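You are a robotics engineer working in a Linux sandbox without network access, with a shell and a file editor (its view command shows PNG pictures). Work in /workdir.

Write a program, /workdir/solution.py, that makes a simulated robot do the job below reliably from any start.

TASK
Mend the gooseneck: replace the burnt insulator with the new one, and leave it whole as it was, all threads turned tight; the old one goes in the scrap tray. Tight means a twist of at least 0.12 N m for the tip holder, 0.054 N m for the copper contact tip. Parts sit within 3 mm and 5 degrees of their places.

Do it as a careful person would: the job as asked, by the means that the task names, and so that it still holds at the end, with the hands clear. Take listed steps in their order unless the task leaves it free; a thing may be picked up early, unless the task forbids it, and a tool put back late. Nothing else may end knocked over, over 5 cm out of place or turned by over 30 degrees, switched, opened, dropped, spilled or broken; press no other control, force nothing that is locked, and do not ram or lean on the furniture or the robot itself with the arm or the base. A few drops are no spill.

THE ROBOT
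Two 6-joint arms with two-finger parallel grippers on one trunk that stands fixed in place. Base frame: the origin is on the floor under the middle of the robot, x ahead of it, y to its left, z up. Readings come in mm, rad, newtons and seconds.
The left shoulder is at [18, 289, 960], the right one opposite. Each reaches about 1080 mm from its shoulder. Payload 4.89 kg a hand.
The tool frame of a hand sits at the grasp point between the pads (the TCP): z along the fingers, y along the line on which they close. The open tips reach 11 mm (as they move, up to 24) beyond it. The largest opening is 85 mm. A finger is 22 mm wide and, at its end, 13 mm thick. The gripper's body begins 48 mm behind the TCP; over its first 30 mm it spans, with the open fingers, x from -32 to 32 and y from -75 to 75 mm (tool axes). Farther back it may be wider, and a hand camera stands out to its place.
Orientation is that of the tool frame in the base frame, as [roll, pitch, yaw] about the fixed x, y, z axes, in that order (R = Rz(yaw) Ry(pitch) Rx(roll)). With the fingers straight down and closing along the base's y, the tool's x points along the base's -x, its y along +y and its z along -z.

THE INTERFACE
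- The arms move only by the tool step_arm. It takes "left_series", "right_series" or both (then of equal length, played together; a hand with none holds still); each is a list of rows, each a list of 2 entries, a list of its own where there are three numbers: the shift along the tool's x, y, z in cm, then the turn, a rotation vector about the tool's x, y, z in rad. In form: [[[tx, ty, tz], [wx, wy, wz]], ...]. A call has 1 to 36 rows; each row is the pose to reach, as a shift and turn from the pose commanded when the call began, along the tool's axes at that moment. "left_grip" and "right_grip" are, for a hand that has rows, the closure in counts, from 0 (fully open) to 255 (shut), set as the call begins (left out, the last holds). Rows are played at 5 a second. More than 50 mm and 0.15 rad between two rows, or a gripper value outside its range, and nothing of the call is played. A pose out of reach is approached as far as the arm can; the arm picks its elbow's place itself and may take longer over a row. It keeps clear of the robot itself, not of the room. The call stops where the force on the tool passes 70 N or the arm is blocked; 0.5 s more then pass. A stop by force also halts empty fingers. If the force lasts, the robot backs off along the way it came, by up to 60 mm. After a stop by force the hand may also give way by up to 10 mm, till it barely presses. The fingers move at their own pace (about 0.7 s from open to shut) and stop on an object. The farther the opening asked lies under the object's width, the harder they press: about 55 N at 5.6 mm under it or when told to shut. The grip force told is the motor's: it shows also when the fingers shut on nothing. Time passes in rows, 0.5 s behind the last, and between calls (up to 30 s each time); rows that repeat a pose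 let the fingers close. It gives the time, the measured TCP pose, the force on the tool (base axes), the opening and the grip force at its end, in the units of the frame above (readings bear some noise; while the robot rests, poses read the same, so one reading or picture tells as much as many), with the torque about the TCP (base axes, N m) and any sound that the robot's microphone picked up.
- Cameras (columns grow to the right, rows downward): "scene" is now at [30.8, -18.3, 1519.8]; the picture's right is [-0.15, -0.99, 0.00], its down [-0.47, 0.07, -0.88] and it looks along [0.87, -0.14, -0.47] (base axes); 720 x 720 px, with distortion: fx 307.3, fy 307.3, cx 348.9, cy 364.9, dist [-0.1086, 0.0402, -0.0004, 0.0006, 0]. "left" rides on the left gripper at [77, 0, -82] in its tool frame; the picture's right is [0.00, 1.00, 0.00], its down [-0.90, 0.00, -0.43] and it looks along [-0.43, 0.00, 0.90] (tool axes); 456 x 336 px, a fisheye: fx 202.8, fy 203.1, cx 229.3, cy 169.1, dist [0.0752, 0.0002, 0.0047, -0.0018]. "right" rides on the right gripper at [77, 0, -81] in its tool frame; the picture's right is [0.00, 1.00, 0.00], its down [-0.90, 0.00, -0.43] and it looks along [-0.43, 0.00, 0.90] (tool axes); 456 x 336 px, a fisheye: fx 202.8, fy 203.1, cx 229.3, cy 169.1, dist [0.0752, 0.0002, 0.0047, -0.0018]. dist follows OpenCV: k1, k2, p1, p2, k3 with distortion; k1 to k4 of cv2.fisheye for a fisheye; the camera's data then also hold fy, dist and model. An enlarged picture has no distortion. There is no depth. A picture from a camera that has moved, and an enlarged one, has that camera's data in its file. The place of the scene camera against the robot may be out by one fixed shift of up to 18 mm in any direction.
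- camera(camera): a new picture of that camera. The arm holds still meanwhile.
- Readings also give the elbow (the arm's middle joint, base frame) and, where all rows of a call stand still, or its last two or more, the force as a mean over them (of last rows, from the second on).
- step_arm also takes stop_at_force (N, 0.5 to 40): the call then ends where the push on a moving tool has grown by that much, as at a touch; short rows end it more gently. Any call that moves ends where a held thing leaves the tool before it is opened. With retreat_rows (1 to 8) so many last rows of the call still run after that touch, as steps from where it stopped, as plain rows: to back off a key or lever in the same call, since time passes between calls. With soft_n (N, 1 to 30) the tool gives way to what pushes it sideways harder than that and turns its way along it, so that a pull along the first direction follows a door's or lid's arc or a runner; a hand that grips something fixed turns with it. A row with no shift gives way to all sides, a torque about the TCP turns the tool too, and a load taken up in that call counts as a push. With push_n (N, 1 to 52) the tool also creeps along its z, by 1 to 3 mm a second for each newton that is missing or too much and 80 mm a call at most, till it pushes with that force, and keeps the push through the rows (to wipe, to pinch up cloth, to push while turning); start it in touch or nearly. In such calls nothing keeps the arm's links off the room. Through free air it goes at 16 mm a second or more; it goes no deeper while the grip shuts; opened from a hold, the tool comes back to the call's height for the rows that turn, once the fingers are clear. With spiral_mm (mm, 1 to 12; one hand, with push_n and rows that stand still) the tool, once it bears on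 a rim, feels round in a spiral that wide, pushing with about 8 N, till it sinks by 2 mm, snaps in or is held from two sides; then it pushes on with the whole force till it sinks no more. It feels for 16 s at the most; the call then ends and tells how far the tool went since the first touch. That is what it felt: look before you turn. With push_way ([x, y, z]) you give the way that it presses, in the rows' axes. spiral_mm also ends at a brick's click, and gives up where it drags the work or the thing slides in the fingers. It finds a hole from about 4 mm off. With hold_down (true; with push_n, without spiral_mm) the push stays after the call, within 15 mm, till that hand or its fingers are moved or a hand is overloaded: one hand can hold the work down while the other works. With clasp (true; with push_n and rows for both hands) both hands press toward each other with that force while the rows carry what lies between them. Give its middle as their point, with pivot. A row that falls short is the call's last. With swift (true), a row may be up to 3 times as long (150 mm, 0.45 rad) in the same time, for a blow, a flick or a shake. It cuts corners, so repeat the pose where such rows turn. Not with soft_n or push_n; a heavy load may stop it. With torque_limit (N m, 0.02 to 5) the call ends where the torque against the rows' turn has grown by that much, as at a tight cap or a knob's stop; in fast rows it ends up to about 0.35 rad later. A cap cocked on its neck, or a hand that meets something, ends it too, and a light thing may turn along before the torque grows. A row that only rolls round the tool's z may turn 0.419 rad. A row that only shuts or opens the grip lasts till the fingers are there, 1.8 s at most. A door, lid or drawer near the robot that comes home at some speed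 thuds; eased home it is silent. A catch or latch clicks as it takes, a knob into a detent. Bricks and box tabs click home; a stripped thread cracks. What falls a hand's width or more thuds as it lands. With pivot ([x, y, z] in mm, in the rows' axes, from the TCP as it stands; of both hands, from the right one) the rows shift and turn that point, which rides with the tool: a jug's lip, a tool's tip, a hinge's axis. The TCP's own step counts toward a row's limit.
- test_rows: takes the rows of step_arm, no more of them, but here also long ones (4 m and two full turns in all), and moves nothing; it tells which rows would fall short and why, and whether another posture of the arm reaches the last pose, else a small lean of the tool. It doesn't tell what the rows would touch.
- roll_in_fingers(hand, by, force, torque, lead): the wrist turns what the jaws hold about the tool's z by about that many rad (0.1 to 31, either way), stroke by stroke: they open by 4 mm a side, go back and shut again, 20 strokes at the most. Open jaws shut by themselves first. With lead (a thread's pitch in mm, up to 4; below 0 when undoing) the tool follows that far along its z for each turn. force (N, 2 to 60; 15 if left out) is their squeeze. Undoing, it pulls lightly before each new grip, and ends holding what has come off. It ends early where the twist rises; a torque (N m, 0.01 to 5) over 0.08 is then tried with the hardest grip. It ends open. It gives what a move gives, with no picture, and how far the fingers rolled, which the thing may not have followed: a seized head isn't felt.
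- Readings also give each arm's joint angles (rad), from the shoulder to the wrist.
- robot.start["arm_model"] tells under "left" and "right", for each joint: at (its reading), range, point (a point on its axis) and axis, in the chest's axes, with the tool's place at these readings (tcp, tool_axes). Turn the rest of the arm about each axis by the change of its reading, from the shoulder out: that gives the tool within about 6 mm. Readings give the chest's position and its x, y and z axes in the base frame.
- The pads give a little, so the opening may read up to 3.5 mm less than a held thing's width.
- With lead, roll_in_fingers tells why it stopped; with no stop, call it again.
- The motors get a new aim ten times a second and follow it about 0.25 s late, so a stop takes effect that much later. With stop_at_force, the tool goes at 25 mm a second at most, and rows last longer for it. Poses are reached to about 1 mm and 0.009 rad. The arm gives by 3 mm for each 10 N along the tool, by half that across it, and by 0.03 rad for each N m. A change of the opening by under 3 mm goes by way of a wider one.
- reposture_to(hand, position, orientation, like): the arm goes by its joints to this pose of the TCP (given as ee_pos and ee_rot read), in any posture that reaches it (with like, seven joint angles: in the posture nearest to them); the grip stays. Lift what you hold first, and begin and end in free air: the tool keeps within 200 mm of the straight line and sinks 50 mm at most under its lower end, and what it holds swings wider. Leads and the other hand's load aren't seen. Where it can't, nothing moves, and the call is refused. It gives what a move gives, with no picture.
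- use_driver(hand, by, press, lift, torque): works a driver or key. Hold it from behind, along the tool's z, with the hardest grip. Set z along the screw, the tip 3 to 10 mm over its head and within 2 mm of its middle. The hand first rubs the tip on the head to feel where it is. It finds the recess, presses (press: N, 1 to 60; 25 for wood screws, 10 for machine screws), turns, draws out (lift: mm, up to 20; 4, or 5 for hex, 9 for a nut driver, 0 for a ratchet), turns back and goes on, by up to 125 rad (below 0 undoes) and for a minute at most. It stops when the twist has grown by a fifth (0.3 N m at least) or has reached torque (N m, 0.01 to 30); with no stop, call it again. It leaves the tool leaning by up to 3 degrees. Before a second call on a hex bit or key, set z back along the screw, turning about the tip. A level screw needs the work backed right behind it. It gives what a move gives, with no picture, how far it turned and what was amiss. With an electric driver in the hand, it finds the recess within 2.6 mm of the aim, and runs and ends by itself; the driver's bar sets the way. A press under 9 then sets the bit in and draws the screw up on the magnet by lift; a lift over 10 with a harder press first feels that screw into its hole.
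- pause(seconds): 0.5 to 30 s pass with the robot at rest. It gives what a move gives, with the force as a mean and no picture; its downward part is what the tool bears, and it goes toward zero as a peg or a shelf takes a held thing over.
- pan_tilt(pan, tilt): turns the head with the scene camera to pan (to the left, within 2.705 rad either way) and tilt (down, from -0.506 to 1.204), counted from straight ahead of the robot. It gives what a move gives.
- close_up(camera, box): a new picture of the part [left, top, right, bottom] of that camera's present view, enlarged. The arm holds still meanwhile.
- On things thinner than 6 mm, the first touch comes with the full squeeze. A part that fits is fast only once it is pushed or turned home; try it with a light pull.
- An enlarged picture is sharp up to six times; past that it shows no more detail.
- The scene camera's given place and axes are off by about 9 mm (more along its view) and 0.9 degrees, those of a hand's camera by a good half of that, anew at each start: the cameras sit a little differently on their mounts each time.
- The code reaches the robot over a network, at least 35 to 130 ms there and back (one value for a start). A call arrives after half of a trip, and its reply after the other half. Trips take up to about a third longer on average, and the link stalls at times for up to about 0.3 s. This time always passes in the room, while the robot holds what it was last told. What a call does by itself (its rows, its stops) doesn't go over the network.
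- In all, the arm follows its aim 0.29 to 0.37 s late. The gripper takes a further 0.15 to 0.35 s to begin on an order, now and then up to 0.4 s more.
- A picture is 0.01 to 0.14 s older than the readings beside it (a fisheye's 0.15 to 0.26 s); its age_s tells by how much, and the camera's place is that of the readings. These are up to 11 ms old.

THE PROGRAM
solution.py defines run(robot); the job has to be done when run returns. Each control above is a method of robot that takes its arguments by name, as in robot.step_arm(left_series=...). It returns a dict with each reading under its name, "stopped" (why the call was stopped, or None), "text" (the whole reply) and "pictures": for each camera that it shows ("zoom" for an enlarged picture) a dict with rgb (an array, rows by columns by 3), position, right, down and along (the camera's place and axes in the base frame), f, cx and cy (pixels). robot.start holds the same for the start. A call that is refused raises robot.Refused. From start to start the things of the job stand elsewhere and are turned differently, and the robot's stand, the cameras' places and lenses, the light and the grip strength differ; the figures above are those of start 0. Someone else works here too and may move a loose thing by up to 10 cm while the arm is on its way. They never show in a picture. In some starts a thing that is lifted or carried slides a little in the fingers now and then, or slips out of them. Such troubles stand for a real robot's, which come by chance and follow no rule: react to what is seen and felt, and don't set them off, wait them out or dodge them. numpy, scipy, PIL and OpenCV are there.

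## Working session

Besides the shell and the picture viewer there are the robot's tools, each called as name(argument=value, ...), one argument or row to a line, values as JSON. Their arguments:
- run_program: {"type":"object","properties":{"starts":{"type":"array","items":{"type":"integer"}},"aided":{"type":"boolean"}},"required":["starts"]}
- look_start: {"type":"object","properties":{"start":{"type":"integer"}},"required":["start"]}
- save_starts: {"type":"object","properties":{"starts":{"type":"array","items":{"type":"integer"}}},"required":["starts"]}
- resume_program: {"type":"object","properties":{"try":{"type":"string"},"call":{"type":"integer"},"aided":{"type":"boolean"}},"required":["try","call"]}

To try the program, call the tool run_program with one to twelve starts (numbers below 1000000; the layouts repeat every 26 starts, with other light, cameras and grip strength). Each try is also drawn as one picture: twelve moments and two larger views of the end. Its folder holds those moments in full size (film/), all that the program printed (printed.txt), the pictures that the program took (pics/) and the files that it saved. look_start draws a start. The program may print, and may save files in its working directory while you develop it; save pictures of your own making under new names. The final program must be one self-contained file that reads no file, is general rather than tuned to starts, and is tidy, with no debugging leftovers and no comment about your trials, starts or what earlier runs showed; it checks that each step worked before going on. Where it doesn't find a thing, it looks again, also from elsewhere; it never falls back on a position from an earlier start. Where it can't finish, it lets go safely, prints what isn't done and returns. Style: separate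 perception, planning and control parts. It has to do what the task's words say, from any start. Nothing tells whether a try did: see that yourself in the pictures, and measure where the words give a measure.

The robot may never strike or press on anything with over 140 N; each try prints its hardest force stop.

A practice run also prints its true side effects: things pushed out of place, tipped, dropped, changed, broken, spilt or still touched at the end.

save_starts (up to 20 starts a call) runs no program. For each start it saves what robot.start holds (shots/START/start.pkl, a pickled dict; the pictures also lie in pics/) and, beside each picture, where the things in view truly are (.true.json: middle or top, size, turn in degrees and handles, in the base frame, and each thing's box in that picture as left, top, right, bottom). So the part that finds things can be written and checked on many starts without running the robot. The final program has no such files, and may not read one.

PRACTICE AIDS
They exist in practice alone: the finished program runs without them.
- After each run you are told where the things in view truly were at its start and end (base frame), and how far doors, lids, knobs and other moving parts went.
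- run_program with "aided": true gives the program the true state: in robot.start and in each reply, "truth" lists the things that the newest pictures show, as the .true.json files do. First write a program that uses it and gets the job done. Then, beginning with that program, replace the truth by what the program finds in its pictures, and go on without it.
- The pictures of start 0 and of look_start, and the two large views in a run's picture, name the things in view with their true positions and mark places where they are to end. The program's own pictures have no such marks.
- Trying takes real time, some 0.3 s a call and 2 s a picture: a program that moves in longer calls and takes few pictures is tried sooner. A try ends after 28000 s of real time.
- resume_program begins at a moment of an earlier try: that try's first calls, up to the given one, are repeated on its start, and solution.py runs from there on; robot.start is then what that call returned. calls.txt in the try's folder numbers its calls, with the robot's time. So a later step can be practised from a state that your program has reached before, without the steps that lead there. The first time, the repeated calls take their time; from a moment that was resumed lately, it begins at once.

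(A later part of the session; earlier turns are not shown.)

```bash
cd /workdir/dev; cat src/3_perception.py
```

```text
# ----------------------------------------------------------------------------
# Perception
# ----------------------------------------------------------------------------

SEEN = 0.4      # share of an outline that has to lie on edges for a thing to count as seen
SEAT_SPREAD = (4, 4, 8, 0.01, 0.01, 0.01)   # how far a camera may sit from where it is told


def told_frame(picture):
    return Pose(picture["position"], np.array([picture[key] for key in ("right", "down", "along")], float).T)


def tone(colours, wood):
    """Brightness, redness and blueness of colours against that of the bench."""
    ratio = np.log((colours + 4) / (wood + 4))
    return np.stack([ratio.mean(-1), ratio[..., 0] - ratio[..., 1], ratio[..., 2] - ratio[..., 1]], -1)


class Lens:
    """Maps points of a camera's frame to pixels, and pixels to rays."""

    def __init__(self, picture):
        self.size = np.array(picture["rgb"].shape[1::-1])
        self.focal = np.array([picture["f"], picture.get("fy", picture["f"])])
        self.centre = np.array([picture["cx"], picture["cy"]]) - 0.5
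        self.bend = [*picture["dist"][::-1], 1] if picture.get("model") == "fisheye" else None

    def _radius(self, angle):
        return np.tan(angle) if self.bend is None else angle * np.polyval(self.bend, angle ** 2)

    def project(self, local):
        aside = np.hypot(local[..., :1], local[..., 1:2]) + 1e-9
        angle = np.minimum(np.arctan2(aside, local[..., 2:]), 1.5)
        return local[..., :2] / aside * self._radius(angle) * self.focal + self.centre

    def ray(self, pixel):
        flat, angles = (pixel - self.centre) / self.focal, np.linspace(0, 1.5, 300)
        angle = np.interp(np.linalg.norm(flat), self._radius(angles), angles)
        return np.append(unit(flat) * math.sin(angle), math.cos(angle))


class Eye:
    """A hand camera, with what has been learnt of how it truly sits on the hand."""

    def __init__(self, picture, tool):
        self.lens, self.told = Lens(picture), tool.inverse() @ told_frame(picture)
        self.error = np.zeros(6)

    def corrected(self, told):
        return told @ Pose(self.error[:3], turn(self.error[3:]))

    def frame(self, tool):
        return self.corrected(tool @ self.told)

    def box_round(self, points, tool):
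        """The square of the wide picture that holds these points."""
        pixels = self.lens.project(self.frame(tool).to_local(points))
        low, high = pixels.min(0), pixels.max(0)
        half = np.clip((high - low).max() / 2 + 8, 38, self.lens.size.min() / 2)
        centre = np.clip((low + high) / 2, half, self.lens.size - half)
        return [int(value) for value in (*(centre - half), *(centre + half))]


class View:
    """One picture of a hand camera."""

    DIRECTIONS = 12

    def __init__(self, picture, eye, tool, opening):
        self.eye, self.tool, self.opening = eye, tool, opening
        self.lens, self.told = Lens(picture), told_frame(picture)
        self.rgb = cv2.GaussianBlur(np.float32(picture["rgb"]), (0, 0), 1.0)

    @property
    def camera(self):
        return self.eye.corrected(self.told)

    def project(self, points):
        return self.lens.project(self.camera.to_local(points))

    def grain(self, point):
        """The size of a pixel at a point, in mm."""
        return self.camera.to_local(point)[2] / self.lens.focal[0]

    def cell(self, pixels):
        whole = np.clip(np.rint(pixels), 0, self.lens.size - 1).astype(int)
        return whole[..., 1], whole[..., 0]

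    def colours(self, points):
        return self.rgb[self.cell(self.project(points))]

    def sees(self, points):
        """Which points are in the picture and not behind the hand."""
        pixels, eye = self.project(points), self.tool.to_local(self.camera.origin)
        boxes = finger_boxes(self.opening)
        way = (self.tool.to_local(points) - eye)[..., None, None, :] + 1e-9
        cuts = (np.concatenate([boxes, boxes * (1, -1, 1)]) - eye) / way
        enter, leave = cuts.min(-2).max(-1), cuts.max(-2).min(-1)
        hidden = ((enter < leave) & (enter > 0) & (enter < 0.97)).any(-1)
        framed = ((pixels > 1) & (pixels < self.lens.size - 2)).all(-1)
        return framed & ~hidden & (unit(self.camera.to_local(points))[..., 2] > 0.52)

    @cached_property
    def _nearest_edges(self):
        """For each direction and pixel, where the nearest sharp edge of that direction is."""
        light = cv2.GaussianBlur(self.rgb.mean(2), (0, 0), 4)[..., None] + 25
        dx, dy = (cv2.Sobel(self.rgb, cv2.CV_32F, *order, scale=1 / 8) / light for order in ((1, 0), (0, 1)))
        xx, yy, xy = (dx * dx).sum(2), (dy * dy).sum(2), (dx * dy).sum(2)
        strength = np.sqrt((xx + yy + np.hypot(xx - yy, 2 * xy)) / 2)
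        angle = np.arctan2(2 * xy, xx - yy) / 2
        (rows, cols), nx, ny = np.indices(strength.shape, np.float32), np.cos(angle), np.sin(angle)
        ahead, behind, far_ahead, far_behind = (
            cv2.remap(strength, cols + k * nx, rows + k * ny, cv2.INTER_LINEAR) for k in (1, -1, 3, -3))
        floor = max(0.016, 3 * np.percentile(strength, 25))
        sharp = (strength - (far_ahead + far_behind) / 2 > floor) | (strength > 6 * floor)
        ridge = sharp & (strength > ahead) & (strength >= behind)
        offset = (ahead - behind) / (2 * (2 * strength - ahead - behind) + 1e-9)
        exact = np.dstack([cols + offset * nx, rows + offset * ny])
        nearest = np.full((self.DIRECTIONS, *exact.shape), -1e4, np.float32)
        for k in range(self.DIRECTIONS):
            edge = ridge & (abs(np.sin(angle - k * math.pi / self.DIRECTIONS)) < 0.33)
            if edge.any():
                labels = cv2.distanceTransformWithLabels(np.uint8(~edge), cv2.DIST_L2, 3,
                                                         labelType=cv2.DIST_LABEL_PIXEL)[1]
                nearest[k] = exact[edge][labels - 1]
        return nearest

    def to_edges(self, pixels, normals):
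        """The steps from pixels to the nearest edges that face like `normals`."""
        direction = np.rint(np.arctan2(normals[:, 1], normals[:, 0]) * self.DIRECTIONS / math.pi).astype(int)
        return self._nearest_edges[(direction % self.DIRECTIONS, *self.cell(pixels))] - pixels

    def outline(self, shape, pose):
        """The shape's own points on the edges that show, with their pixels and normals."""
        points, tangents = shape.edges(pose.to_local(self.camera.origin))
        shown = self.sees(pose.to_world(points))
        points, tangents = points[shown], tangents[shown]
        pixels = self.project(pose.to_world(points))
        along = self.project(pose.to_world(points + 0.01 * tangents)) - pixels
        return points, pixels, unit(along[:, ::-1] * (1, -1))

    def _closeness(self, pixels, normals, reach):
        """From 1 for pixels on an edge to 0 for those out of reach of any."""
        return np.clip(1 - (self.to_edges(pixels, normals) ** 2).sum(-1) / max(2.0, reach) ** 2, 0, 1)

    def agreement(self, shape, pose, shifts=np.zeros((1, 3)), reach=0.6):
        """For each shift of the pose, the share of the outline that lies within reach of edges."""
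        points, _, normals = self.outline(shape, pose)
        if len(points) < 20:
            return np.zeros(len(shifts))
        every, grain = len(points) * len(shifts) // 600_000 + 1, self.grain(pose.to_world(shape.middle))
        pixels = self.project(pose.to_world(points[::every]) + shifts[:, None])
        return self._closeness(pixels, normals[::every], reach / grain).mean(1)

    def weakest_side(self, shape, pose):
        """The agreement of that side of the outline which fits worst; one stray edge cannot raise it."""
        _, pixels, normals = self.outline(shape, pose)
        if len(pixels) < 20:
            return 0.0
        closeness = self._closeness(pixels, normals, 0.6 / self.grain(pose.to_world(shape.middle)))
        ways = np.linalg.svd(pixels - pixels.mean(0), full_matrices=False)[0].T
        return min(closeness[way >= np.percentile(way, 62)].mean() for way in (*ways, *-ways))


def agreement(views, shape, pose, *scanned):
    return np.mean([view.agreement(shape, pose, *scanned) for view in views], 0)


def refine(views, shape, place, start, spread, expected=None):
    """Fit the numbers that `place` turns into the shape's pose, to the edges of the views."""
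    numbers, spread = np.array(start, float), np.array(spread, float)
    expected = numbers.copy() if expected is None else expected
    for reach in (2.0, 1.4, 1.0, 0.8, 0.6, 0.6):
        pose, matrix, pull = place(numbers), np.eye(len(spread)), (expected - numbers) / spread
        for view, (points, pixels, normals) in [(view, view.outline(shape, pose)) for view in views]:
            moved = [view.project(place(numbers + nudge).to_world(points)) for nudge in np.diag(spread * 1e-3)]
            slopes = ((moved - pixels) * normals).sum(-1) * 1e3
            steps, grain = view.to_edges(pixels, normals), view.grain(place(numbers).to_world(shape.middle))
            weights = np.clip(1 - (steps ** 2).sum(1) / (reach * max(4.0, 1.3 / grain)) ** 2, 0, 1) ** 2
            weights /= 25 * max(0.5, 0.3 / grain) ** 2      # neighbouring points err together
            matrix += slopes * weights @ slopes.T
            pull += slopes @ (weights * (steps * normals).sum(1))
        numbers += spread * np.linalg.solve(matrix, pull)
    place(numbers)
    return numbers


def adjust(views, shape, pose, spread, axes=np.eye(3)):
    """The pose, shifted along and turned about `axes` by about `spread`, to fit the edges."""
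    def place(numbers):
        return pose.turned(axes @ numbers[3:], pose.to_world(shape.middle)).shifted(axes @ numbers[:3])
    return place(refine(views, shape, place, np.zeros(6), spread))


def scan(views, shape, guesses, shifts, reach):
    """The best fitting of all guessed poses under all shifts."""
    poses = [guess.spun(spin) for guess in guesses for spin in shape.spins]
    scores = np.array([agreement(views, shape, pose, shifts, reach) for pose in poses])
    pose, shift = np.unravel_index(scores.argmax(), scores.shape)
    return poses[pose].shifted(shifts[shift])


def blue_rays(view):
    """The directions in which a wide picture shows blue patches, the largest first."""
    shade = tone(view.rgb, np.median(view.rgb[view.rgb.max(2) > 20], 0))
    _, _, stats, centres = cv2.connectedComponentsWithStats(np.uint8((shade[..., 1] < -0.3) & (shade[..., 2] > 0.1)))
    areas = stats[:, cv2.CC_STAT_AREA]
    return [view.camera.axes @ view.lens.ray(centres[k]) for k in np.argsort(-areas)[:5] if k and areas[k] > 150]


def blue_spots(view, others):
    """Places where the view and another one both show something blue."""
    for other in others:
        for first, second in itertools.product(blue_rays(view), blue_rays(other)):
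            baseline = other.camera.origin - view.camera.origin
            depths = np.linalg.lstsq(np.c_[first, -second], baseline, rcond=None)[0]
            miss = np.linalg.norm(np.c_[first, -second] @ depths - baseline)
            if miss < 25 and 150 < depths[0] < 900:
                yield view.camera.origin + depths[0] * first


def neck_fit(views, neck):
    """How well the neck fits: the lesser fit of its two ends, as the plate alone is alike either way round."""
    return min(agreement(views, PLATE, neck)[0], agreement(views, NOZZLE.shape, neck.shifted(UP * NOZZLE.seat))[0])


def find_neck(view, spot):
    """The rough pose of the neck, if this blue spot is its foot: a plate with a copper nozzle over it."""
    middle, poses = PLATE.middle + 15 * UP, []
    wood = np.median(view.colours(spot + lattice(span(120, 10), span(120, 10), [0])), 0)
    guesses = [Pose.upright(spot - turn(UP * yaw) @ middle, yaw) for yaw in np.arange(0, math.tau, 0.1)]
    rough = scan([view], WHOLE_NECK, guesses, lattice(span(30, 5), span(30, 5), span(20, 20)), 7)
    for half_turn in (0, math.pi):
        guesses = [rough.turned(UP * (half_turn + yaw), rough.to_world(middle)) for yaw in span(0.09, 0.03)]
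        pose = scan([view], WHOLE_NECK, guesses, lattice(span(14, 2), span(14, 2), span(20, 5)), 3)
        pose = adjust([view], WHOLE_NECK, pose, (5, 5, 10, 0.01, 0.01, 0.05))
        if view.agreement(PLATE, pose)[0] > SEEN and has_tint(view, NOZZLE, pose.shifted(UP * NOZZLE.seat), wood):
            poses.append(pose)
    pose = max(poses, key=lambda pose: neck_fit([view], pose), default=None)
    return pose and Pose.upright(pose.origin, pose.yaw)


def calibrate(views, neck, neck_spread):
    """Learn how the views' camera sits, along with the neck's pose; None if they do not fit."""
    eye, marks = views[0].eye, WHOLE_NECK.skin[::20]
    expected, spread = np.r_[neck.origin, neck.yaw, np.zeros(6)], np.r_[neck_spread, SEAT_SPREAD]

    def place(numbers):
        eye.error = numbers[4:]
        return Pose.upright(numbers[:3], numbers[3])

    def apparent(view):
        shifts = lattice(span(24, 2), span(24, 2), span(16, 8)) @ view.camera.axes.T
        pose = scan([view], WHOLE_NECK, [neck], shifts, 3.5)
        return view.project(adjust([view], WHOLE_NECK, pose, (5, 5, 5, 0.02, 0.02, 0.02)).to_world(marks))

    def misfit(numbers):
        points = place(numbers).to_world(marks)
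        errors = [(view.project(points) - pixels).ravel() / 4 for view, pixels in zip(views, seen)]
        return np.concatenate([*errors, (numbers - expected) / spread])

    seen = [apparent(view) for view in views]
    numbers = least_squares(misfit, expected, x_scale=spread, loss="soft_l1").x
    for _ in range(2):
        numbers = refine(views, WHOLE_NECK, place, numbers, spread, expected)
    neck = place(numbers)
    return neck if neck_fit(views, neck) > SEEN else None


class BenchMap:
    """The bench round the neck as from above, merged from wide pictures."""

    CELL = 4.0

    def __init__(self, views, neck):
        rows, cols = span(400, self.CELL), span(600, self.CELL)
        self.cells = (neck.origin + lattice(rows, cols, [0])).reshape(len(rows), len(cols), 3)
        round_neck, tones = apart(self.cells, neck.origin) < 220, []
        for view in views:
            colours, shown = view.colours(self.cells), view.sees(self.cells)
            if (shown & round_neck).sum() > 3000:
                shade = tone(colours, np.median(colours[shown & round_neck], 0))
                tones.append(np.ma.array(shade, mask=np.repeat(~shown[..., None], 3, 2)))
        merged = np.ma.median(np.ma.stack(tones), 0)
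        self.bright, self.red, self.blue = np.moveaxis(np.float32(merged.filled(0)), 2, 0)
        self.known = ~np.ma.getmaskarray(merged)[..., 0]
        edges = [Pose.upright(neck.origin, yaw) for yaw in span(0.4, 0.02)]
        edge = scan(views[:2], BENCH_EDGE, edges, lattice(np.arange(-390, -90, 2), [0], [0]), 8)
        self.inland = edge.to_local(self.cells)[..., 0]
        self.plain = (abs(self.red) < 0.2) & (abs(self.blue - self.red) < 0.22) & (self.bright > -0.5)
        free = cv2.medianBlur(np.uint8(self.plain & self.known & (self.inland > 0)), 3)
        self.elbow_room = cv2.distanceTransform(np.pad(free, 1), cv2.DIST_L2, 5)[1:-1, 1:-1] * self.CELL

    def index(self, points):
        whole = np.rint((points - self.cells[0, 0])[..., :2] / self.CELL).astype(int)
        return tuple(np.moveaxis(np.clip(whole, 0, np.array(self.known.shape) - 1), -1, 0))

    def _patch(self, mask, half, yaws, open_behind=False):
        """The pose of a rectangle that the mask fills, with plain bench round it; None if there is none."""
        side = span(np.hypot(*half) + 20, self.CELL)
        mask, best, pose = np.float32(mask & self.known & (self.inland > 0)), 0.25, None
        for yaw in yaws:
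            local = (lattice(side, side, [0]) @ turn(UP * yaw)).reshape(len(side), -1, 3)
            beyond = (abs(local[..., :2]) - half).max(-1)
            inside, rim = beyond < 0, (beyond > 4) & (beyond < 18) & ~(open_behind & (local[..., 0] > 0))
            filled, clear = (cv2.filter2D(image, -1, kernel / kernel.sum(), borderType=cv2.BORDER_CONSTANT)
                             for image, kernel in ((mask, inside), (self.plain * (1 - mask), rim)))
            score = filled * clear
            if score.max() > best:
                best, pose = score.max(), Pose.upright(self.cells.reshape(-1, 3)[score.argmax()], yaw)
        return pose

    def block(self):
        return self._patch((self.bright < -0.45) & (abs(self.red) < 0.3), BLOCK.half + 4, span(math.pi / 2, 0.1))

    def tray(self):
        return self._patch(self.red > 0.35, (75, 75), [0])

    def leaflet(self):
        pose = self._patch(self._white(), (16, 230), span(0.7, 0.02), open_behind=True)
        return pose and pose @ Pose((-16, 0, 0))

    def white_spot(self):
        within_reach = self.inland < 500
        return self._patch(self._white() & within_reach, (14, 14), [0])

    def _white(self):
        return (self.blue - self.red > 0.08) & (self.bright > -0.1) & (self.red > -0.3)


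def find_fixture(views, shape, guess, distance):
    """The pose of a flat thing on the bench within some distance of a guess, or None."""
    side = span(distance, 4)
    pose = scan(views, shape, [guess.spun(yaw) for yaw in span(math.pi / 2, 0.06)], lattice(side, side, [0]), 6)
    pose = adjust(views, shape, pose, (3, 3, 0.2, 1e-4, 1e-4, 0.05))
    return pose if agreement(views, shape, pose)[0] > SEEN * 0.75 else None


def resting_poses(part, tilts):
    """The part at these tilts from upright, its middle over the origin and its lowest point level with it."""
    for tilt in tilts:
        count = max(24, part.shape.length // 2) if math.sin(tilt) > 0.5 else 8 if math.sin(tilt) > 0.01 else 1
        for heading in np.arange(count) * math.tau / count:
            axes = turn(UP * heading) @ turn((0, tilt, 0))
            if not part.two_way or axes[2, 2] + 1e-3 * math.sin(heading + 0.01) > 0:
                middle, lowest = axes @ part.shape.middle, (part.shape.skin @ axes.T)[:, 2].min()
                yield Pose((-middle[0], -middle[1], -lowest), axes)


def candidates(views, part, ground, tilts):
    """Rough poses in which the part may rest on some of the ground points, the likeliest first."""
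    ground, found = ground[views[0].sees(ground + UP * part.shape.radius)], []
    if len(ground) == 0:
        return []
    centre = ground.mean(0)
    for rest in resting_poses(part, tilts):
        scores = agreement(views, part.shape, rest.shifted(centre), ground - centre, 2.5)
        for _ in range(2):
            found.append((scores.max(), rest.shifted(ground[scores.argmax()])))
            scores[apart(ground, ground[scores.argmax()]) < part.width] = 0
    return [pose for _, pose in sorted(found, key=lambda entry: -entry[0])]


def has_tint(view, part, pose, wood):
    """Whether the picture has the part's colour where the part would be."""
    points = pose.to_world(part.shape.middle + 0.8 * (part.shape.skin - part.shape.middle))
    points = points[view.sees(points)]
    if len(points) < 10:
        return False
    shade = tone(view.colours(points), wood)
    tint = (np.percentile(shade[:, 0], 70), *np.median(shade[:, 1:], 0))
    return bool(np.all(np.greater(tint, part.tint[0]) & np.less(tint, part.tint[1])))


def find_near(views, part, guess, distance):
    """The pose of a resting part within some distance of a guess, and how well it fits."""
    side, flat = span(distance, 0.8), abs(guess.axis[2]) > 0.999
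    swings = [0.0] if flat else span(0.11, 2.4 / part.shape.length)
    guesses = [guess.turned(UP * swing, guess.to_world(part.shape.middle)) for swing in swings]
    pose = scan(views, part.shape, guesses, lattice(side, side, [0]), 1.2)
    height, tilt = 3.0 if len(views) > 1 else 0.2, 1e-4 if flat else 0.1
    for _ in range(1 if flat else 2):
        pose = adjust(views, part.shape, pose, (2, 2, height, tilt, tilt, 0.2))
    if not flat and abs(pose.axis[2]) > 0.995:
        level = turn(np.cross(pose.axis, UP * np.sign(pose.axis[2]))) @ pose.axes
        return find_near(views, part, Pose(pose.origin, level), 2)
    return pose, agreement(views, part.shape, pose)[0]


def best_fit(views, part, guesses):
    """The best pose that any of the first few guesses leads to, and how well it fits."""
    fits = [find_near(views, part, guess, 2.5) for guess in guesses[:6]]
    return max(fits, key=lambda fit: fit[1], default=(None, 0.0))


def find_on_axis(views, part, low, rise):
    """The part's pose when it sits up to `rise` above the pose `low`, and how well it fits there."""
    shifts, tilt = lattice(span(0.7, 0.7), span(0.7, 0.7), np.arange(-3, rise, 0.8)), part.shape.length / 950
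    guesses = [low.turned(vector, low.origin) for vector in lattice(span(tilt, 0.03), span(tilt, 0.03), [0])]
    pose = scan(views, part.shape, guesses, shifts, 1.0)
    pose = adjust(views, part.shape, pose, (0.4, 0.4, 2, tilt / 6, tilt / 6, 0.2))
    return pose, agreement(views, part.shape, pose)[0]


def find_in_hand(view, part, hold, least_fit):
    """The part's pose in the tool frame: `hold`, unless it is plainly seen to have slid or tipped."""
    shape, tool, expected = part.shape, view.tool, view.tool @ hold
    slides = np.arange(-min(shape.length, 35), shape.length / 4, 0.7)[:, None] * UP

    def fitted(tilt, shifts):
        guess = expected.turned(tilt * tool.axes[:, 1], tool.to_world(UP * (FINGERTIP - 2)))
        found = scan([view], shape, [guess], shifts @ turn(tilt * tool.axes[:, 1]).T, 1.0)
        found = adjust([view], shape, found, (0.5, 0.5, 2, 0.01, 0.05, 0.2), tool.axes)
        return found, view.agreement(shape, found)[0]

    pose, fit = fitted(0.0, np.zeros((1, 3)))
    for tilts in ([0.0], span(0.37, 0.12)):
        other, other_fit = max((fitted(tilt, slides) for tilt in tilts), key=lambda found: found[1])
        if other_fit > fit + 0.1:
            pose, fit = other, other_fit
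        if fit > 1.5 * SEEN:
            break
    moved = np.linalg.norm(pose.origin - expected.origin) > 2 or pose.axis @ expected.axis < math.cos(0.06)
    return tool.inverse() @ pose if moved and fit > least_fit else hold
```

```bash
cd /workdir/dev; cat src/5_control.py
```

```text
# ----------------------------------------------------------------------------
# Control
# ----------------------------------------------------------------------------

class Link:
    """The robot and its latest readings."""

    def __init__(self, robot):
        self.robot, self.readings = robot, dict(robot.start)
        self.at_rest = True

    def call(self, name, **arguments):
        try:
            reply = getattr(self.robot, name)(**arguments)
        except self.robot.Refused as refusal:
            raise Trouble(f"the robot refused: {refusal}") from refusal
        self.readings.update(reply)
        self.at_rest = name != "step_arm"
        return reply


class Arm:
    """One arm with its gripper and its camera."""

    STILL = (np.zeros(3), np.zeros(3))

    def __init__(self, link, side, room):
        self.link, self.side, self.load = link, side, None
        start = link.robot.start
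        shoulder = start["chest position"] + np.dot(start["arm_model"][side]["point"][0], start["chest axes"])
        self.planner, self.eye = Planner(room, shoulder), Eye(start["pictures"][side], self.tool)
        self.rest = Stance(shoulder + REST, 0.0)
        self._resync()

    def read(self, name):
        return self.link.readings[f"{self.side}_{name}"]

    @property
    def tool(self):
        return Pose(self.read("ee_pos"), Rotation.from_euler("xyz", self.read("ee_rot")).as_matrix())

    @property
    def opening(self):
        return self.read("opening")

    @property
    def holding(self):
        return self.opening > (0.7 * self.load.width if self.load else 3) and self.read("gripper_force") > 5

    @property
    def carried(self):
        """The pose of the load."""
        return self.tool @ self.load.hold

    def _resync(self):
        """Take the measured pose as the commanded one, as the robot does after a stop."""
        self.commanded, joints = self.tool, self.read("joint angles")
        x, y, z = self.commanded.axes.T
        roughly = self.planner.inward * (joints[0] - joints[6])
        yaw = roughly + wrapped(math.atan2(-y[0], y[1]) - roughly)
        self.aim = Stance(self.commanded.origin, yaw, math.atan2(-x[2], -z[2]))

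    def _play(self, rows, end, expected_stop=None, **options):
        """Play rows that lead to the stance `end`; True if they ended early in the expected way."""
        series = [[(np.asarray(shift) / 10).tolist(), np.asarray(twist).tolist()] for shift, twist in rows]
        reply = self.link.call("step_arm", **{f"{self.side}_series": series}, **options)
        stop, fell_short = reply["stopped"], "out of reach" in reply["text"]
        self.aim, self.commanded = end, end.pose
        if stop or fell_short or "soft_n" in options or "push_n" in options:
            self._resync()
        if self.load and not self.holding:
            raise Trouble("it slipped out of the fingers")
        if stop and (expected_stop is None or expected_stop not in stop):
            raise Trouble(stop)
        if fell_short and not stop and self.aim.effort(end) > 20:
            raise Trouble("the arm fell short of its goal")
        return bool(stop)

    def _follow(self, stances, **options):
        steps = [self.commanded.inverse() @ stance.pose for stance in stances]
        rows = [(step.origin, Rotation.from_matrix(step.axes).as_rotvec()) for step in steps]
        shift, twist = rows[0]
        lead_in = np.linspace(0, 1, math.ceil(np.linalg.norm(twist) / 0.14) + 1)[1:-1]
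        rows = [(share * shift, share * twist) for share in lead_in] + rows
        return self._play(rows, stances[-1], "as much as was asked", **options)

    def move(self, goal, pace=40.0, **options):
        """Go straight to a stance at `pace` mm a row, slowing at the end; True if a touch ended the move."""
        distance, angle = self.aim.gap(goal)
        longest = 1 / max(1, distance / pace, angle / 0.13)
        shares, step = [1.0], min(longest, 3 / max(3, distance))
        while shares[0] - step > 1e-6:
            shares.insert(0, shares[0] - step)
            step = min(longest, 2.2 * step)
        stances = [self.aim.toward(goal, share) for share in shares]
        return any(self._follow(stances[k:k + 22], **options) for k in range(0, len(stances), 22))

    def travel(self, goal, opening=None):
        """Go to a stance round everything that is known, the empty fingers at that opening."""
        if opening is not None and not self.load and abs(opening - self.opening) > 3:
            self.set_fingers(opening)
        for stop in self.planner.route(self.aim, goal, self.opening, self.load):
            self.move(stop, 20 if self.load else 40)

    def settle(self, goal):
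        """Take out the last error of position."""
        if self.aim.gap(goal)[1] > 0.01:
            self.move(goal, 6)
        for gain in (1, 0.7, 0.7, 0.7):
            error = self.tool.origin - goal.position
            if abs(error).max() < 0.6:
                return
            self._follow([self.aim.shifted(-gain * error)])

    def descend(self, goal):
        """Move down into a narrow place, making sure that nothing is met."""
        if self.move(goal, 6, stop_at_force=5):
            raise Trouble("the hand met something on its way down")
        self.settle(goal)

    def touch_down(self, stance, doubt):
        """Lower the hand until it feels the ground that is expected at that stance; False if it does not."""
        return (self.move(stance.shifted(UP * 4), 6, stop_at_force=3)
                or self.move(stance.shifted(-UP * doubt), 1.2, stop_at_force=2.5))

    def press(self, force):
        """Push straight down with that force, feeling round for the way in."""
        way = (self.commanded.axes.T @ -UP).tolist()
        self._play([self.STILL] * 3, self.aim, "", push_n=force, spiral_mm=3, push_way=way)

    def roll(self, angle, rise=0.0, rate=0.41, **options):
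        """Turn the upright hand to the left by that angle as it rises; True if a twist ended the move."""
        shares = np.linspace(0, 1, math.ceil(abs(angle) / rate) + 1)[1:]
        end = Stance(self.aim.position + UP * rise, self.aim.yaw + angle, self.aim.lean)
        return self._play([(-UP * rise * share, -UP * angle * share) for share in shares], end,
                          "the torque grew", **options)

    def twist(self):
        """The mean twist with which the hand turns to the right."""
        return np.mean([self.link.call("pause", seconds=0.5)[f"{self.side}_torque"][2] for _ in range(5)])

    def comes_free(self):
        """Pull lightly at the load; it is left raised a little if it follows."""
        start, height = self.aim, self.tool.origin[2]
        if not self.move(start.shifted(UP * 6), 1.5, stop_at_force=5) and self.tool.origin[2] > height + 4:
            return True
        self.move(start)
        return False

    def set_fingers(self, opening):
        counts = int(np.clip(round((WIDE_OPEN - opening) * 3), 0, 255))
        self._follow([self.aim], **{f"{self.side}_grip": counts})

    def take_hold(self, load):
        self.set_fingers(0 if load.part.entry else load.width - 7)
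        if not self.holding or not 0.7 * load.width < self.opening < 1.17 * load.width + 1.5:
            raise Trouble("the fingers did not close on it")
        self.load = load

    def release(self, play=12.0):
        width, self.load = self.load.width, None
        self.set_fingers(width + play)

    def look(self, points=None):
        """A wide picture, or one enlarged round these points."""
        if not self.link.at_rest:
            self.link.call("pause", seconds=0.5)
        if points is None:
            picture = self.link.call("camera", camera=self.side)["pictures"][self.side]
        else:
            box = self.eye.box_round(points, self.tool)
            picture = self.link.call("close_up", camera=self.side, box=box)["pictures"]["zoom"]
        return View(picture, self.eye, self.tool, self.opening)

    def check_hold(self):
        """See whether the load has slid in the fingers, and allow for it."""
        part, skin = self.load.part, self.carried.to_world(self.load.part.shape.skin)
        view = self.look(np.concatenate([skin, skin - UP * min(part.shape.length / 2, 30)]))
        least_fit = SEEN if self.load.square else 1.6 * SEEN    # little shows of a part that was taken lying
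        self.load = replace(self.load, hold=find_in_hand(view, part, self.load.hold, least_fit))


def surroundings(point, half):
    return point + lattice((-half, half), (-half, half), [0])


class Scout:
    """Moves the cameras about to keep the knowledge of the room true."""

    SURVEY_PLACES = ((600, -330, 1150), (620, -130, 1130), (560, 40, 1180), (560, -520, 1180), (450, -250, 1280))
    SIDES_AND_LEANS = ((0, 0.6), (1.6, 0.35), (2.6, -0.35), (0, 0.15), (-1.5, 0.35), (-2.6, -0.2))

    def __init__(self, room, right, left):
        self.room, self.right, self.left = room, right, left

    def use(self, arm):
        """Make way for an arm by sending the other one to rest."""
        other = self.left if arm is self.right else self.right
        if other.aim.gap(other.rest)[0] > 20:
            other.travel(other.rest)
        return arm

    def nearer(self, point):
        """The arm that has the shorter way to a point; the right one, which does the fitting, if both are near."""
        return self.right if point[1] < 100 else self.left

    def survey(self):
        """Find the neck, calibrate both cameras on it, and map the bench."""
        wide = self._find_neck(self.use(self.right))
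        self._chart(wide)
        views = self._views_of_neck(self.right, 165, self.SIDES_AND_LEANS, wide)
        self._calibrate(views, (10, 10, 15, 0.05))
        self._chart(wide)
        self._feel_bench_height(self.right)
        self._calibrate(views, (3, 3, 0.1, 0.02))
        views = self._views_of_neck(self.use(self.left), 230, ((0, 0.6), (1.2, 0.35), (-1.2, 0.35)), wide)
        self._calibrate(views, (1e-3, 1e-3, 1e-3, 1e-5))
        self._chart(wide)
        self.find_fixture(self.left, TRAY)

    def _find_neck(self, arm):
        wide = []
        for place in self.SURVEY_PLACES:
            arm.travel(Stance(np.array(place, float), 0.0, 0.1), WIDE_OPEN)
            wide.append(arm.look())
            for spot in blue_spots(wide[-1], wide[:-1]):
                neck = find_neck(arm.look(surroundings(spot, 170)), spot)
                if neck:
                    self.room.set_neck(neck)
                    return wide
        raise Trouble("the neck is not in sight")

    def _chart(self, wide):
        room = self.room
        room.map = BenchMap(wide, room.neck)
        room.leaflet = room.map.leaflet()
        for shape, rough in ((BLOCK, room.map.block()), (TRAY, room.map.tray())):
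            if rough:
                room.fixtures[shape] = rough

    def _views_of_neck(self, arm, distance, sides_and_leans, wide):
        """Enlarged views of the neck from several sides; a wide view from each is added to `wide`."""
        views, neck = [], self.room.neck
        for side, lean in sides_and_leans:
            stance = arm.planner.lookout(neck.origin + 100 * UP, distance, side, lean, size=250)
            if stance:
                arm.travel(stance, WIDE_OPEN)
                views.append(arm.look(neck.to_world(WHOLE_NECK.skin)))
                wide.append(arm.look())
        return views

    def _calibrate(self, views, neck_spread):
        neck = calibrate(views, self.room.neck, neck_spread) if views else None
        if neck is None:
            raise Trouble("the neck's outline does not fit the pictures")
        self.room.set_neck(neck)

    def _feel_bench_height(self, arm):
        """Touch the block's top with shut fingers, as pictures tell heights least well."""
        top = self.find_fixture(arm, BLOCK).to_world(UP * BLOCK.height)
        top[2] = self.room.neck.origin[2] + BLOCK.height
        touching = Stance(top + FINGERTIP * UP, arm.planner.ahead(top))
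        arm.travel(touching.shifted(UP * 20), 0)
        if not arm.touch_down(touching.shifted(UP * 3), 10):
            raise Trouble("the block was not felt")
        self.room.set_neck(self.room.neck.shifted(UP * (arm.tool.origin - touching.position)[2]))
        arm.move(touching.shifted(UP * HOVER))

    def find_fixture(self, arm, shape):
        """Look where the block or the tray is now."""
        guess = self.room.fixtures.get(shape)
        if guess is None:
            raise Trouble("the block or the scrap tray is not in sight")
        for distance, doubt, side in ((120, 40, 0.0), (250, 120, 0.0), (250, 120, 1.6)):
            stance = arm.planner.lookout(guess.origin, distance, side, size=90)
            if stance:
                arm.travel(stance)
                view = arm.look(surroundings(guess.origin, shape.half.max() + doubt))
                pose = find_fixture([view], shape, guess, doubt)
                if pose:
                    self.room.fixtures[shape] = pose
                    return pose
        raise Trouble("the block or the scrap tray is not where it was")

    def see(self, arm, part, doubt):
        """Look from where the hand is, at a part that should be near its known place."""
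        guess = self.room.places[part]
        skin = guess.to_world(part.shape.skin)
        view = arm.look(np.concatenate([skin + corner for corner in surroundings(0, doubt)]))
        pose, fit = find_near([view], part, guess, doubt)
        if fit < SEEN * (1 if pose.axis[2] > 0.99 else 0.75):
            raise Trouble("it is not where it was")
        self.room.places[part] = pose
        return pose

    def see_on_neck(self, part, from_here=False):
        """Whether the part is on the neck, seen from up to three sides; notes how high it sits."""
        arm, seat, views = self.use(self.right), self.room.seat(part), []
        room_above = part.mouth - part.seat + 3
        skin = seat.to_world(part.shape.skin)
        for side in ([None] if from_here else []) + [0.0, 1.2, -1.2]:
            if side is not None:
                top = seat.origin + UP * part.shape.length
                stance = arm.planner.lookout(top, 75, side, 0.42, size=100, opening=50)
                if stance is None:
                    continue
                arm.travel(stance, 50)
            views.append(arm.look(np.concatenate([skin, skin + UP * min(room_above, 35)])))
            pose, fit = find_on_axis(views, part, seat, room_above)
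            rise = self.room.rise(part, pose)
            seated = rise < 2 and pose.axis[2] > math.cos(0.07)
            if fit > SEEN + 0.05 and (seated or len(views) > 1):
                self.room.places[part] = self.room.seat(part, 0.0 if seated else max(rise, 0.1))
                return True
        return False

    def search(self, part):
        """Look for a part, first where it was last known and then farther and from other sides."""
        room = self.room
        last = room.places.pop(part, None) or room.map.white_spot() or room.neck
        was_over_neck = apart(last.origin, room.neck.origin) < 70 and room.rise(part, last) > -10
        best, best_score = None, 0.0
        for count, (spot, side) in enumerate(room.search_spots(last.origin)):
            if count in (0 if was_over_neck else 2, 6, 16) and room.seat_is_free(part) and self.see_on_neck(part):
                return
            ground = room.open_ground(part, spot + lattice(span(104, 2), span(104, 2), [0]))
            arm = self.nearer(spot)
            stance = arm.planner.lookout(spot, 230, side, size=130) if len(ground) > 1000 else None
            if stance:
                self.use(arm).travel(stance, WIDE_OPEN)
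                pose, fit = self._likeliest([arm.look(surroundings(spot, 125))], part, ground, (0, 90, 180))
                pose, score = self._confirm(arm, part, pose) if fit > SEEN * 0.75 else (None, 0.0)
                if score > best_score:
                    best, best_score = pose, score
            if best_score > SEEN * (1 if count < 20 else 0.8):
                room.places[part] = best
                return
        raise Lost(f"the {part.name} is nowhere to be seen")

    def _likeliest(self, views, part, ground, tilts):
        """The best pose for the part over these ground points that has its colour too, and how well it fits."""
        if len(ground) == 0:
            return None, 0.0
        bench, woods = self.room.map.cells[self.room.map.elbow_room > 8], []
        for view in views:
            shown = bench[view.sees(bench)]
            woods.append(np.median(view.colours(shown if len(shown) > 20 else ground), 0))
        guesses = [pose for pose in candidates(views, part, ground, np.radians(tilts))
                   if any(has_tint(view, part, pose, wood) for view, wood in zip(views, woods))]
        return best_fit(views, part, guesses)

    def _confirm(self, arm, part, guess):
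        """Look closely from two sides at something that may be the part; gives its pose and how well it fits."""
        views, middle, size = [], guess.to_world(part.shape.middle), part.shape.length / 2 + 20
        for side in (-0.9, 0.9, 2.4, -2.4):
            stance = len(views) < 2 and arm.planner.lookout(middle, 80 + size, side, 0.15, size=size, opening=60)
            if stance and (not views or arm.aim.effort(stance) > 60):
                arm.travel(stance, 60)
                views.append(arm.look(surroundings(middle, size + 20)))
        if not views:
            return None, 0.0
        ground = self.room.open_ground(part, middle + lattice(span(18, 2), span(18, 2), [0]))
        rises = (0, 7, 14, -TIP_SHANK) if part is TIP else (0, 7, 14)
        ground = np.concatenate([ground + UP * rise for rise in rises])
        pose, fit = self._likeliest(views, part, ground, (0, 20, 45, 70, 90, 110, 180))
        return pose, fit and min(fit, 2 * np.mean([view.weakest_side(part.shape, pose) for view in views]))
```

```bash
cd /workdir/dev; cat src/6_job.py
```

```text
# ----------------------------------------------------------------------------
# The job
# ----------------------------------------------------------------------------

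class Job:
    """The steps of the repair.  Each starts from wherever its part is known to be."""

    ATTEMPTS = 12

    def __init__(self, robot):
        self.link, self.room = Link(robot), Room()
        self.right, self.left = Arm(self.link, "right", self.room), Arm(self.link, "left", self.room)
        self.scout = Scout(self.room, self.right, self.left)

    def run(self):
        steps = [("look over the bench", self.look_round, NEW)]
        steps += [(f"take off the {part.name}", self.strip, part) for part in (*OVER_INSULATOR[::-1], BURNT)]
        steps += [(f"fit the {part.name}", self.fit, part) for part in (NEW, *OVER_INSULATOR)]
        steps += [(f"scrap the {BURNT.name}", self.scrap, BURNT)]
        try:
            while steps:
                self.persist(*steps[0])
                steps.pop(0)
            print("Done: the neck is whole and tight, and the burnt insulator is in the scrap tray.")
        except Lost as reason:
            print(f"Stopped: {reason}. Not done: {'; '.join(title for title, _, _ in steps)}.")
        finally:
            self.withdraw()

    def persist(self, title, step, part):
        """Do a step; after trouble, free the hands, find the part and do it again."""
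        for attempt in range(self.ATTEMPTS):
            try:
                if attempt and step != self.look_round:
                    self.free_hands()
                    self.scout.search(part)
                return step(part)
            except Trouble as trouble:
                print(f"While trying to {title}: {trouble}.")
        raise Lost(f"could not {title}")

    def free_hands(self, let_go=False):
        """Leave any load in a safe place and lift the hands clear."""
        room = self.room
        self.link.call("pause", seconds=1)
        for arm in (self.right, self.left):
            if arm.aim.gap(arm.rest)[0] < 20:
                continue
            if arm.load:
                part = arm.load.part
                room.places[part] = arm.carried
                if let_go or room.on_neck(part) or not arm.holding:
                    arm.release()
            elif arm.holding or arm.opening < 30:
                arm.set_fingers(arm.opening + 14)
            self.lift_clear(arm)
            if arm.load:
                self.park(arm)

    def lift_clear(self, arm):
        """Raise the hand out of whatever it is close to, as far as it reaches."""
        cloud = self.room.obstacles(arm.load and arm.load.part)
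        lowest = arm.aim.no_lower_than(self.room.neck.origin[2] + HOVER + FINGERTIP)
        lifts = [lowest.shifted(UP * rise) for rise in range(0, 120, 5)]
        arm.move(max(lifts, key=lambda lift: min(12, arm.planner.clearance(lift, arm.opening, cloud, arm.load))), 10)

    def withdraw(self):
        """Put down whatever is still held and take the hands away from the bench."""
        for last_try in (False, False, True) if self.room.neck else ():
            try:
                self.free_hands(let_go=last_try)
                for arm in (self.right, self.left):
                    arm.travel(arm.rest)
                return
            except (Trouble, Lost) as reason:
                print(f"While withdrawing the hands: {reason}.")

    # The steps

    def look_round(self, part):
        self.scout.survey()
        self.scout.search(part)

    def strip(self, part):
        if not self.room.on_neck(part):
            return
        self.take_on_neck(part)
        if part.tight:
            self.unscrew(part)
        self.draw_out(self.right, self.room.mouth(part)[2])
        self.park(self.right)

    def fit(self, part):
        room, arm, mouth = self.room, self.right, self.room.mouth(part)
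        if not room.on_neck(part):
            self.bring_over(arm, room.gate(part), mouth, self.fetch(arm, part, arm.planner.fitting_yaw))
        elif part.tight or room.rise(part, room.places[part]) > 0:
            self.take_on_neck(part)
        if arm.load:
            if not self.slide_down(arm, mouth[2], part.mouth - part.seat - part.entry):
                raise Trouble("it does not slide down")
            if part.tight:
                self.screw_home(part)
            elif part.entry:
                self.snap_home(part)
            room.places[part] = room.seat(part)
            arm.release()
            arm.move(arm.aim.no_lower_than(arm.planner.neck_grasp(part).hover.position[2]), 12)
        if not self.scout.see_on_neck(part, from_here=True) or room.rise(part, room.places[part]) > 0:
            raise Trouble("it is not seen on its seat")

    def scrap(self, part):
        if self.room.in_tray(part):
            return
        arm = self.tray_arm()
        self.fetch(arm, part, lambda load: self.tray_yaw(arm, load))
        self.scout.find_fixture(arm, TRAY)
        yaw = self.tray_yaw(arm, arm.load)
        if yaw is None:
            raise Trouble("the hand does not fit into the tray")
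        self.set_down(arm, self.room.grounded(self.room.fixtures[TRAY].origin), yaw)
        if not self.room.in_tray(part):
            raise Trouble("it is not in the tray")

    # Taking and putting down

    def tray_arm(self):
        """The arm that has the shorter way to the tray."""
        tray = self.room.fixtures[TRAY].origin
        return min((self.right, self.left), key=lambda arm: apart(tray, arm.planner.shoulder))

    def tray_yaw(self, arm, load):
        floor = self.room.grounded(self.room.fixtures[TRAY].origin)
        return next(arm.planner.setting_yaws(load, floor, 0), None)

    def take_on_neck(self, part):
        arm = self.scout.use(self.right)
        grasp = arm.planner.neck_grasp(part)
        arm.travel(grasp.hover, grasp.opening)
        arm.descend(grasp.stance)
        arm.take_hold(grasp.load)

    def draw_out(self, arm, height):
        """Pull the load straight up until it is seen to be clear of that height."""
        for _ in range(3):
            arm.move(arm.aim.shifted(UP * (height + 10 - arm.carried.origin[2])), 5, soft_n=2.5)
            arm.check_hold()
            if arm.carried.origin[2] > height + 5:
                return
        raise Trouble("it does not come off")

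    def fetch(self, arm, part, plan):
        """Get the part into the arm's hand, held so that `plan` has a yaw for it, and return that yaw.

        A part that lies, or stands awkwardly or too far off, is first stood on a free spot.
        """
        for _ in range(5):
            picker = self.make_room(part, arm)
            self.pick_up(self.scout.use(picker), part)
            yaw = plan(arm.load) if picker is arm else None
            if yaw is not None:
                return yaw
            self.park(picker)
        raise Trouble("no good hold on it is found")

    def picker(self, part, first_choice, makeshift):
        """An arm that can take the part, or None."""
        arms = sorted((self.right, self.left), key=lambda arm: arm is not first_choice)
        return next((arm for arm in arms if arm.planner.grasp(part, makeshift)), None)

    def make_room(self, part, first_choice):
        """Move away the loose parts that hem this one in, until an arm can take it; gives that arm."""
        for makeshift, reach in ((False, 22), (True, 120)):
            picker = self.picker(part, first_choice, makeshift)
            for neighbour in self.room.neighbours(part, reach):
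                if not picker and self.picker(neighbour, self.right, makeshift):
                    self.room.hemmed_in = part
                    self.persist(f"move the {neighbour.name} aside", self.move_aside, neighbour)
                    self.room.hemmed_in = None
                    picker = self.picker(part, first_choice, makeshift)
            if picker:
                return picker
        raise Trouble("the fingers cannot get at it")

    def move_aside(self, part):
        arm = self.picker(part, self.right, makeshift=False) or self.picker(part, self.right, makeshift=True)
        if arm:
            self.pick_up(self.scout.use(arm), part)
            self.park(arm)

    def pick_up(self, arm, part):
        """Take a resting part, looking at it from above and again just before the fingers close."""
        for looks in itertools.count():
            grasp = arm.planner.grasp(part)
            if grasp is None:
                raise Trouble("the fingers cannot get at it")
            distance, angle = arm.aim.gap(grasp.hover)
            arm.travel(grasp.hover, grasp.opening)
            if looks > 2 or looks and distance < 6 and angle < 0.3:
                break
            self.scout.see(arm, part, 10)
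        arm.planner.failures.append(grasp.stance)
        arm.descend(grasp.stance)
        planned = self.room.places[part].to_world(part.shape.middle)
        error = self.scout.see(arm, part, 4).to_world(part.shape.middle) - planned
        arm.settle(grasp.stance.shifted(error * (1, 1, 0)))
        arm.take_hold(grasp.load)
        arm.move(grasp.hover.shifted(error), 8)
        arm.planner.failures.clear()
        arm.check_hold()

    def park(self, arm):
        """Stand the load on the bench, or in the block if it cannot stand alone."""
        load = arm.load
        if load.part is TIP and not load.turns_left and self.stand_in_block(arm):
            return
        taker = self.tray_arm() if load.part is BURNT else self.right
        self.set_down(arm, *arm.planner.parking(arm.load, taker.planner))

    def set_down(self, arm, spot, yaw):
        part = arm.load.part
        arm.travel(arm.load.resting(spot, yaw).shifted(UP * HOVER))
        arm.check_hold()
        stance = arm.load.resting(spot, yaw)
        arm.travel(stance.no_lower_than(arm.aim.position[2]))
        if not arm.touch_down(stance, 4 + stance.pose.to_world(FINGERTIP * UP)[2] - spot[2]):
            raise Trouble("the ground was not felt under it")
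        self.leave(arm, self.room.dropped(part, arm.carried))

    def leave(self, arm, pose):
        """Let go of a load that has been put down in that pose, and see that it stays."""
        part = arm.load.part
        self.room.places[part] = pose
        arm.release(14)
        arm.move(arm.aim.shifted(UP * lift_over(part)), 10)
        self.scout.see(arm, part, 6)

    def stand_in_block(self, arm):
        """Put the contact tip into a hole of the block; False if that cannot be done."""
        block = self.scout.find_fixture(arm, BLOCK)
        for hole in BLOCK_HOLES:
            mouth = block.to_world((*hole, BLOCK.height))
            foot = mouth - TIP_SHANK * UP
            yaw = next(arm.planner.setting_yaws(arm.load, foot, -1.5), None)
            if yaw is not None:
                self.bring_over(arm, mouth + UP * (HOVER - BLOCK.height), mouth, yaw)
                arm.move(arm.load.standing(foot, yaw), 1.2, stop_at_force=2.5)
                if arm.carried.origin[2] < foot[2] + 2.2 or self.slide_down(arm, mouth[2], TIP_SHANK):
                    self.leave(arm, Pose(foot))
                    return True
                break
        return False

    # Fitting

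    def bring_over(self, arm, halt, mouth, yaw):
        """Bring the load's foot just over a mouth, by way of a halt at which the hold is checked."""
        arm.travel(arm.load.standing(halt, yaw))
        arm.check_hold()
        arm.travel(arm.load.standing(mouth + 10 * UP, yaw))
        arm.check_hold()
        arm.move(arm.load.standing(mouth + 10 * UP, yaw))
        arm.descend(arm.load.standing(mouth + 4 * UP, yaw))

    def slide_down(self, arm, height, depth):
        """Press the load down until its foot is that deep under a height; False if it jams and is drawn out."""
        stalls = 0
        while stalls < 2:
            before = arm.carried.origin[2]
            arm.press(3 if arm.load.part.tight else 5)
            if arm.carried.origin[2] < height - depth + 2.2:
                return True
            stalls += arm.carried.origin[2] > before - 1
        self.draw_out(arm, height)
        return False

    def snap_home(self, part):
        """Push a tight fitting part straight on to its seat, and leave it upright."""
        arm = self.right
        seated = arm.load.standing(self.room.seat(part).origin, arm.aim.yaw)
        for _ in range(3):
            arm.settle(seated.no_lower_than(arm.aim.position[2]))
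            arm.move(seated.shifted(-UP * 7), 2, stop_at_force=25)
            arm.move(replace(seated, position=np.append(seated.position[:2], arm.tool.origin[2])))
            if self.room.rise(part, arm.carried) < 2:
                break
            arm.press(5)
        arm.settle(arm.aim)

    def stroke(self, way, rise, **options):
        """Turn a threaded part as far as the wrist goes; gives its new rise and whether a twist stopped it."""
        arm, yaw = self.right, self.right.aim.yaw
        angle = way * arm.planner.roll_left(arm.aim, way)
        lead = 0.0 if "push_n" in options else max(angle * PITCH / math.tau, -rise)
        stopped = abs(angle) > 0.05 and arm.roll(angle, lead, **options)
        return max(0.0, rise + (arm.aim.yaw - yaw) * PITCH / math.tau), stopped

    def grip_anew(self, part, way, rise):
        """Let go of a threaded part, turn back and take hold of it again by its flats."""
        arm = self.right
        self.room.places[part] = self.room.seat(part, rise)
        skew = FLAT / 2 if arm.opening > 1.15 * part.width else 0.0     # held across the corners
        arm.release(10)
        arm.roll(-way * (FLAT * ((arm.planner.roll_left(arm.aim, -way) - skew) // FLAT) + skew))
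        stance, load = gripping(part, self.room.places[part], arm.aim.yaw, 0.0)
        arm.settle(stance)
        arm.take_hold(load)

    def unscrew(self, part):
        rise = self.room.rise(part, self.room.places[part])
        for _ in range(9):
            rise, _ = self.stroke(1, min(rise, part.entry))
            if rise > part.entry - 1.2 and self.right.comes_free():
                return
            self.grip_anew(part, 1, min(rise, part.entry))
        raise Trouble("it does not come off its thread")

    def screw_home(self, part):
        arm, turning = self.right, {"rate": 0.17, "torque_limit": 0.06 + part.tight / 2}
        rise = min(part.entry, self.room.rise(part, arm.carried))
        rise, snug = self.stroke(-1, rise, push_n=3, **turning)
        if rise > 2.5 and arm.comes_free():
            self.draw_out(arm, self.room.mouth(part)[2])
            raise Trouble("its thread has not caught")
        for _ in range(9):
            if not snug or arm.planner.roll_left(arm.aim, -1) < 0.5:
                self.grip_anew(part, -1, rise)
            if snug and self.tighten(part):
                return
            rise, snug = self.stroke(-1, rise, **turning)
        raise Trouble("it does not turn tight")

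    def tighten(self, part):
        """Turn on in small steps until the twist is ample or the flats begin to prise the fingers open."""
        arm = self.right
        twists = [arm.twist()]
        while len(twists) < 16 and twists[-1] < 2.3 * part.tight and arm.opening < 1.11 * part.width:
            arm.roll(-0.04, rate=0.02)
            twists.append(arm.twist())
        print(f"The {part.name} took a twist of {max(twists):.2f} N m; it needs {part.tight} N m.")
        return max(twists) > 1.12 * part.tight


def run(robot):
    Job(robot).run()
```

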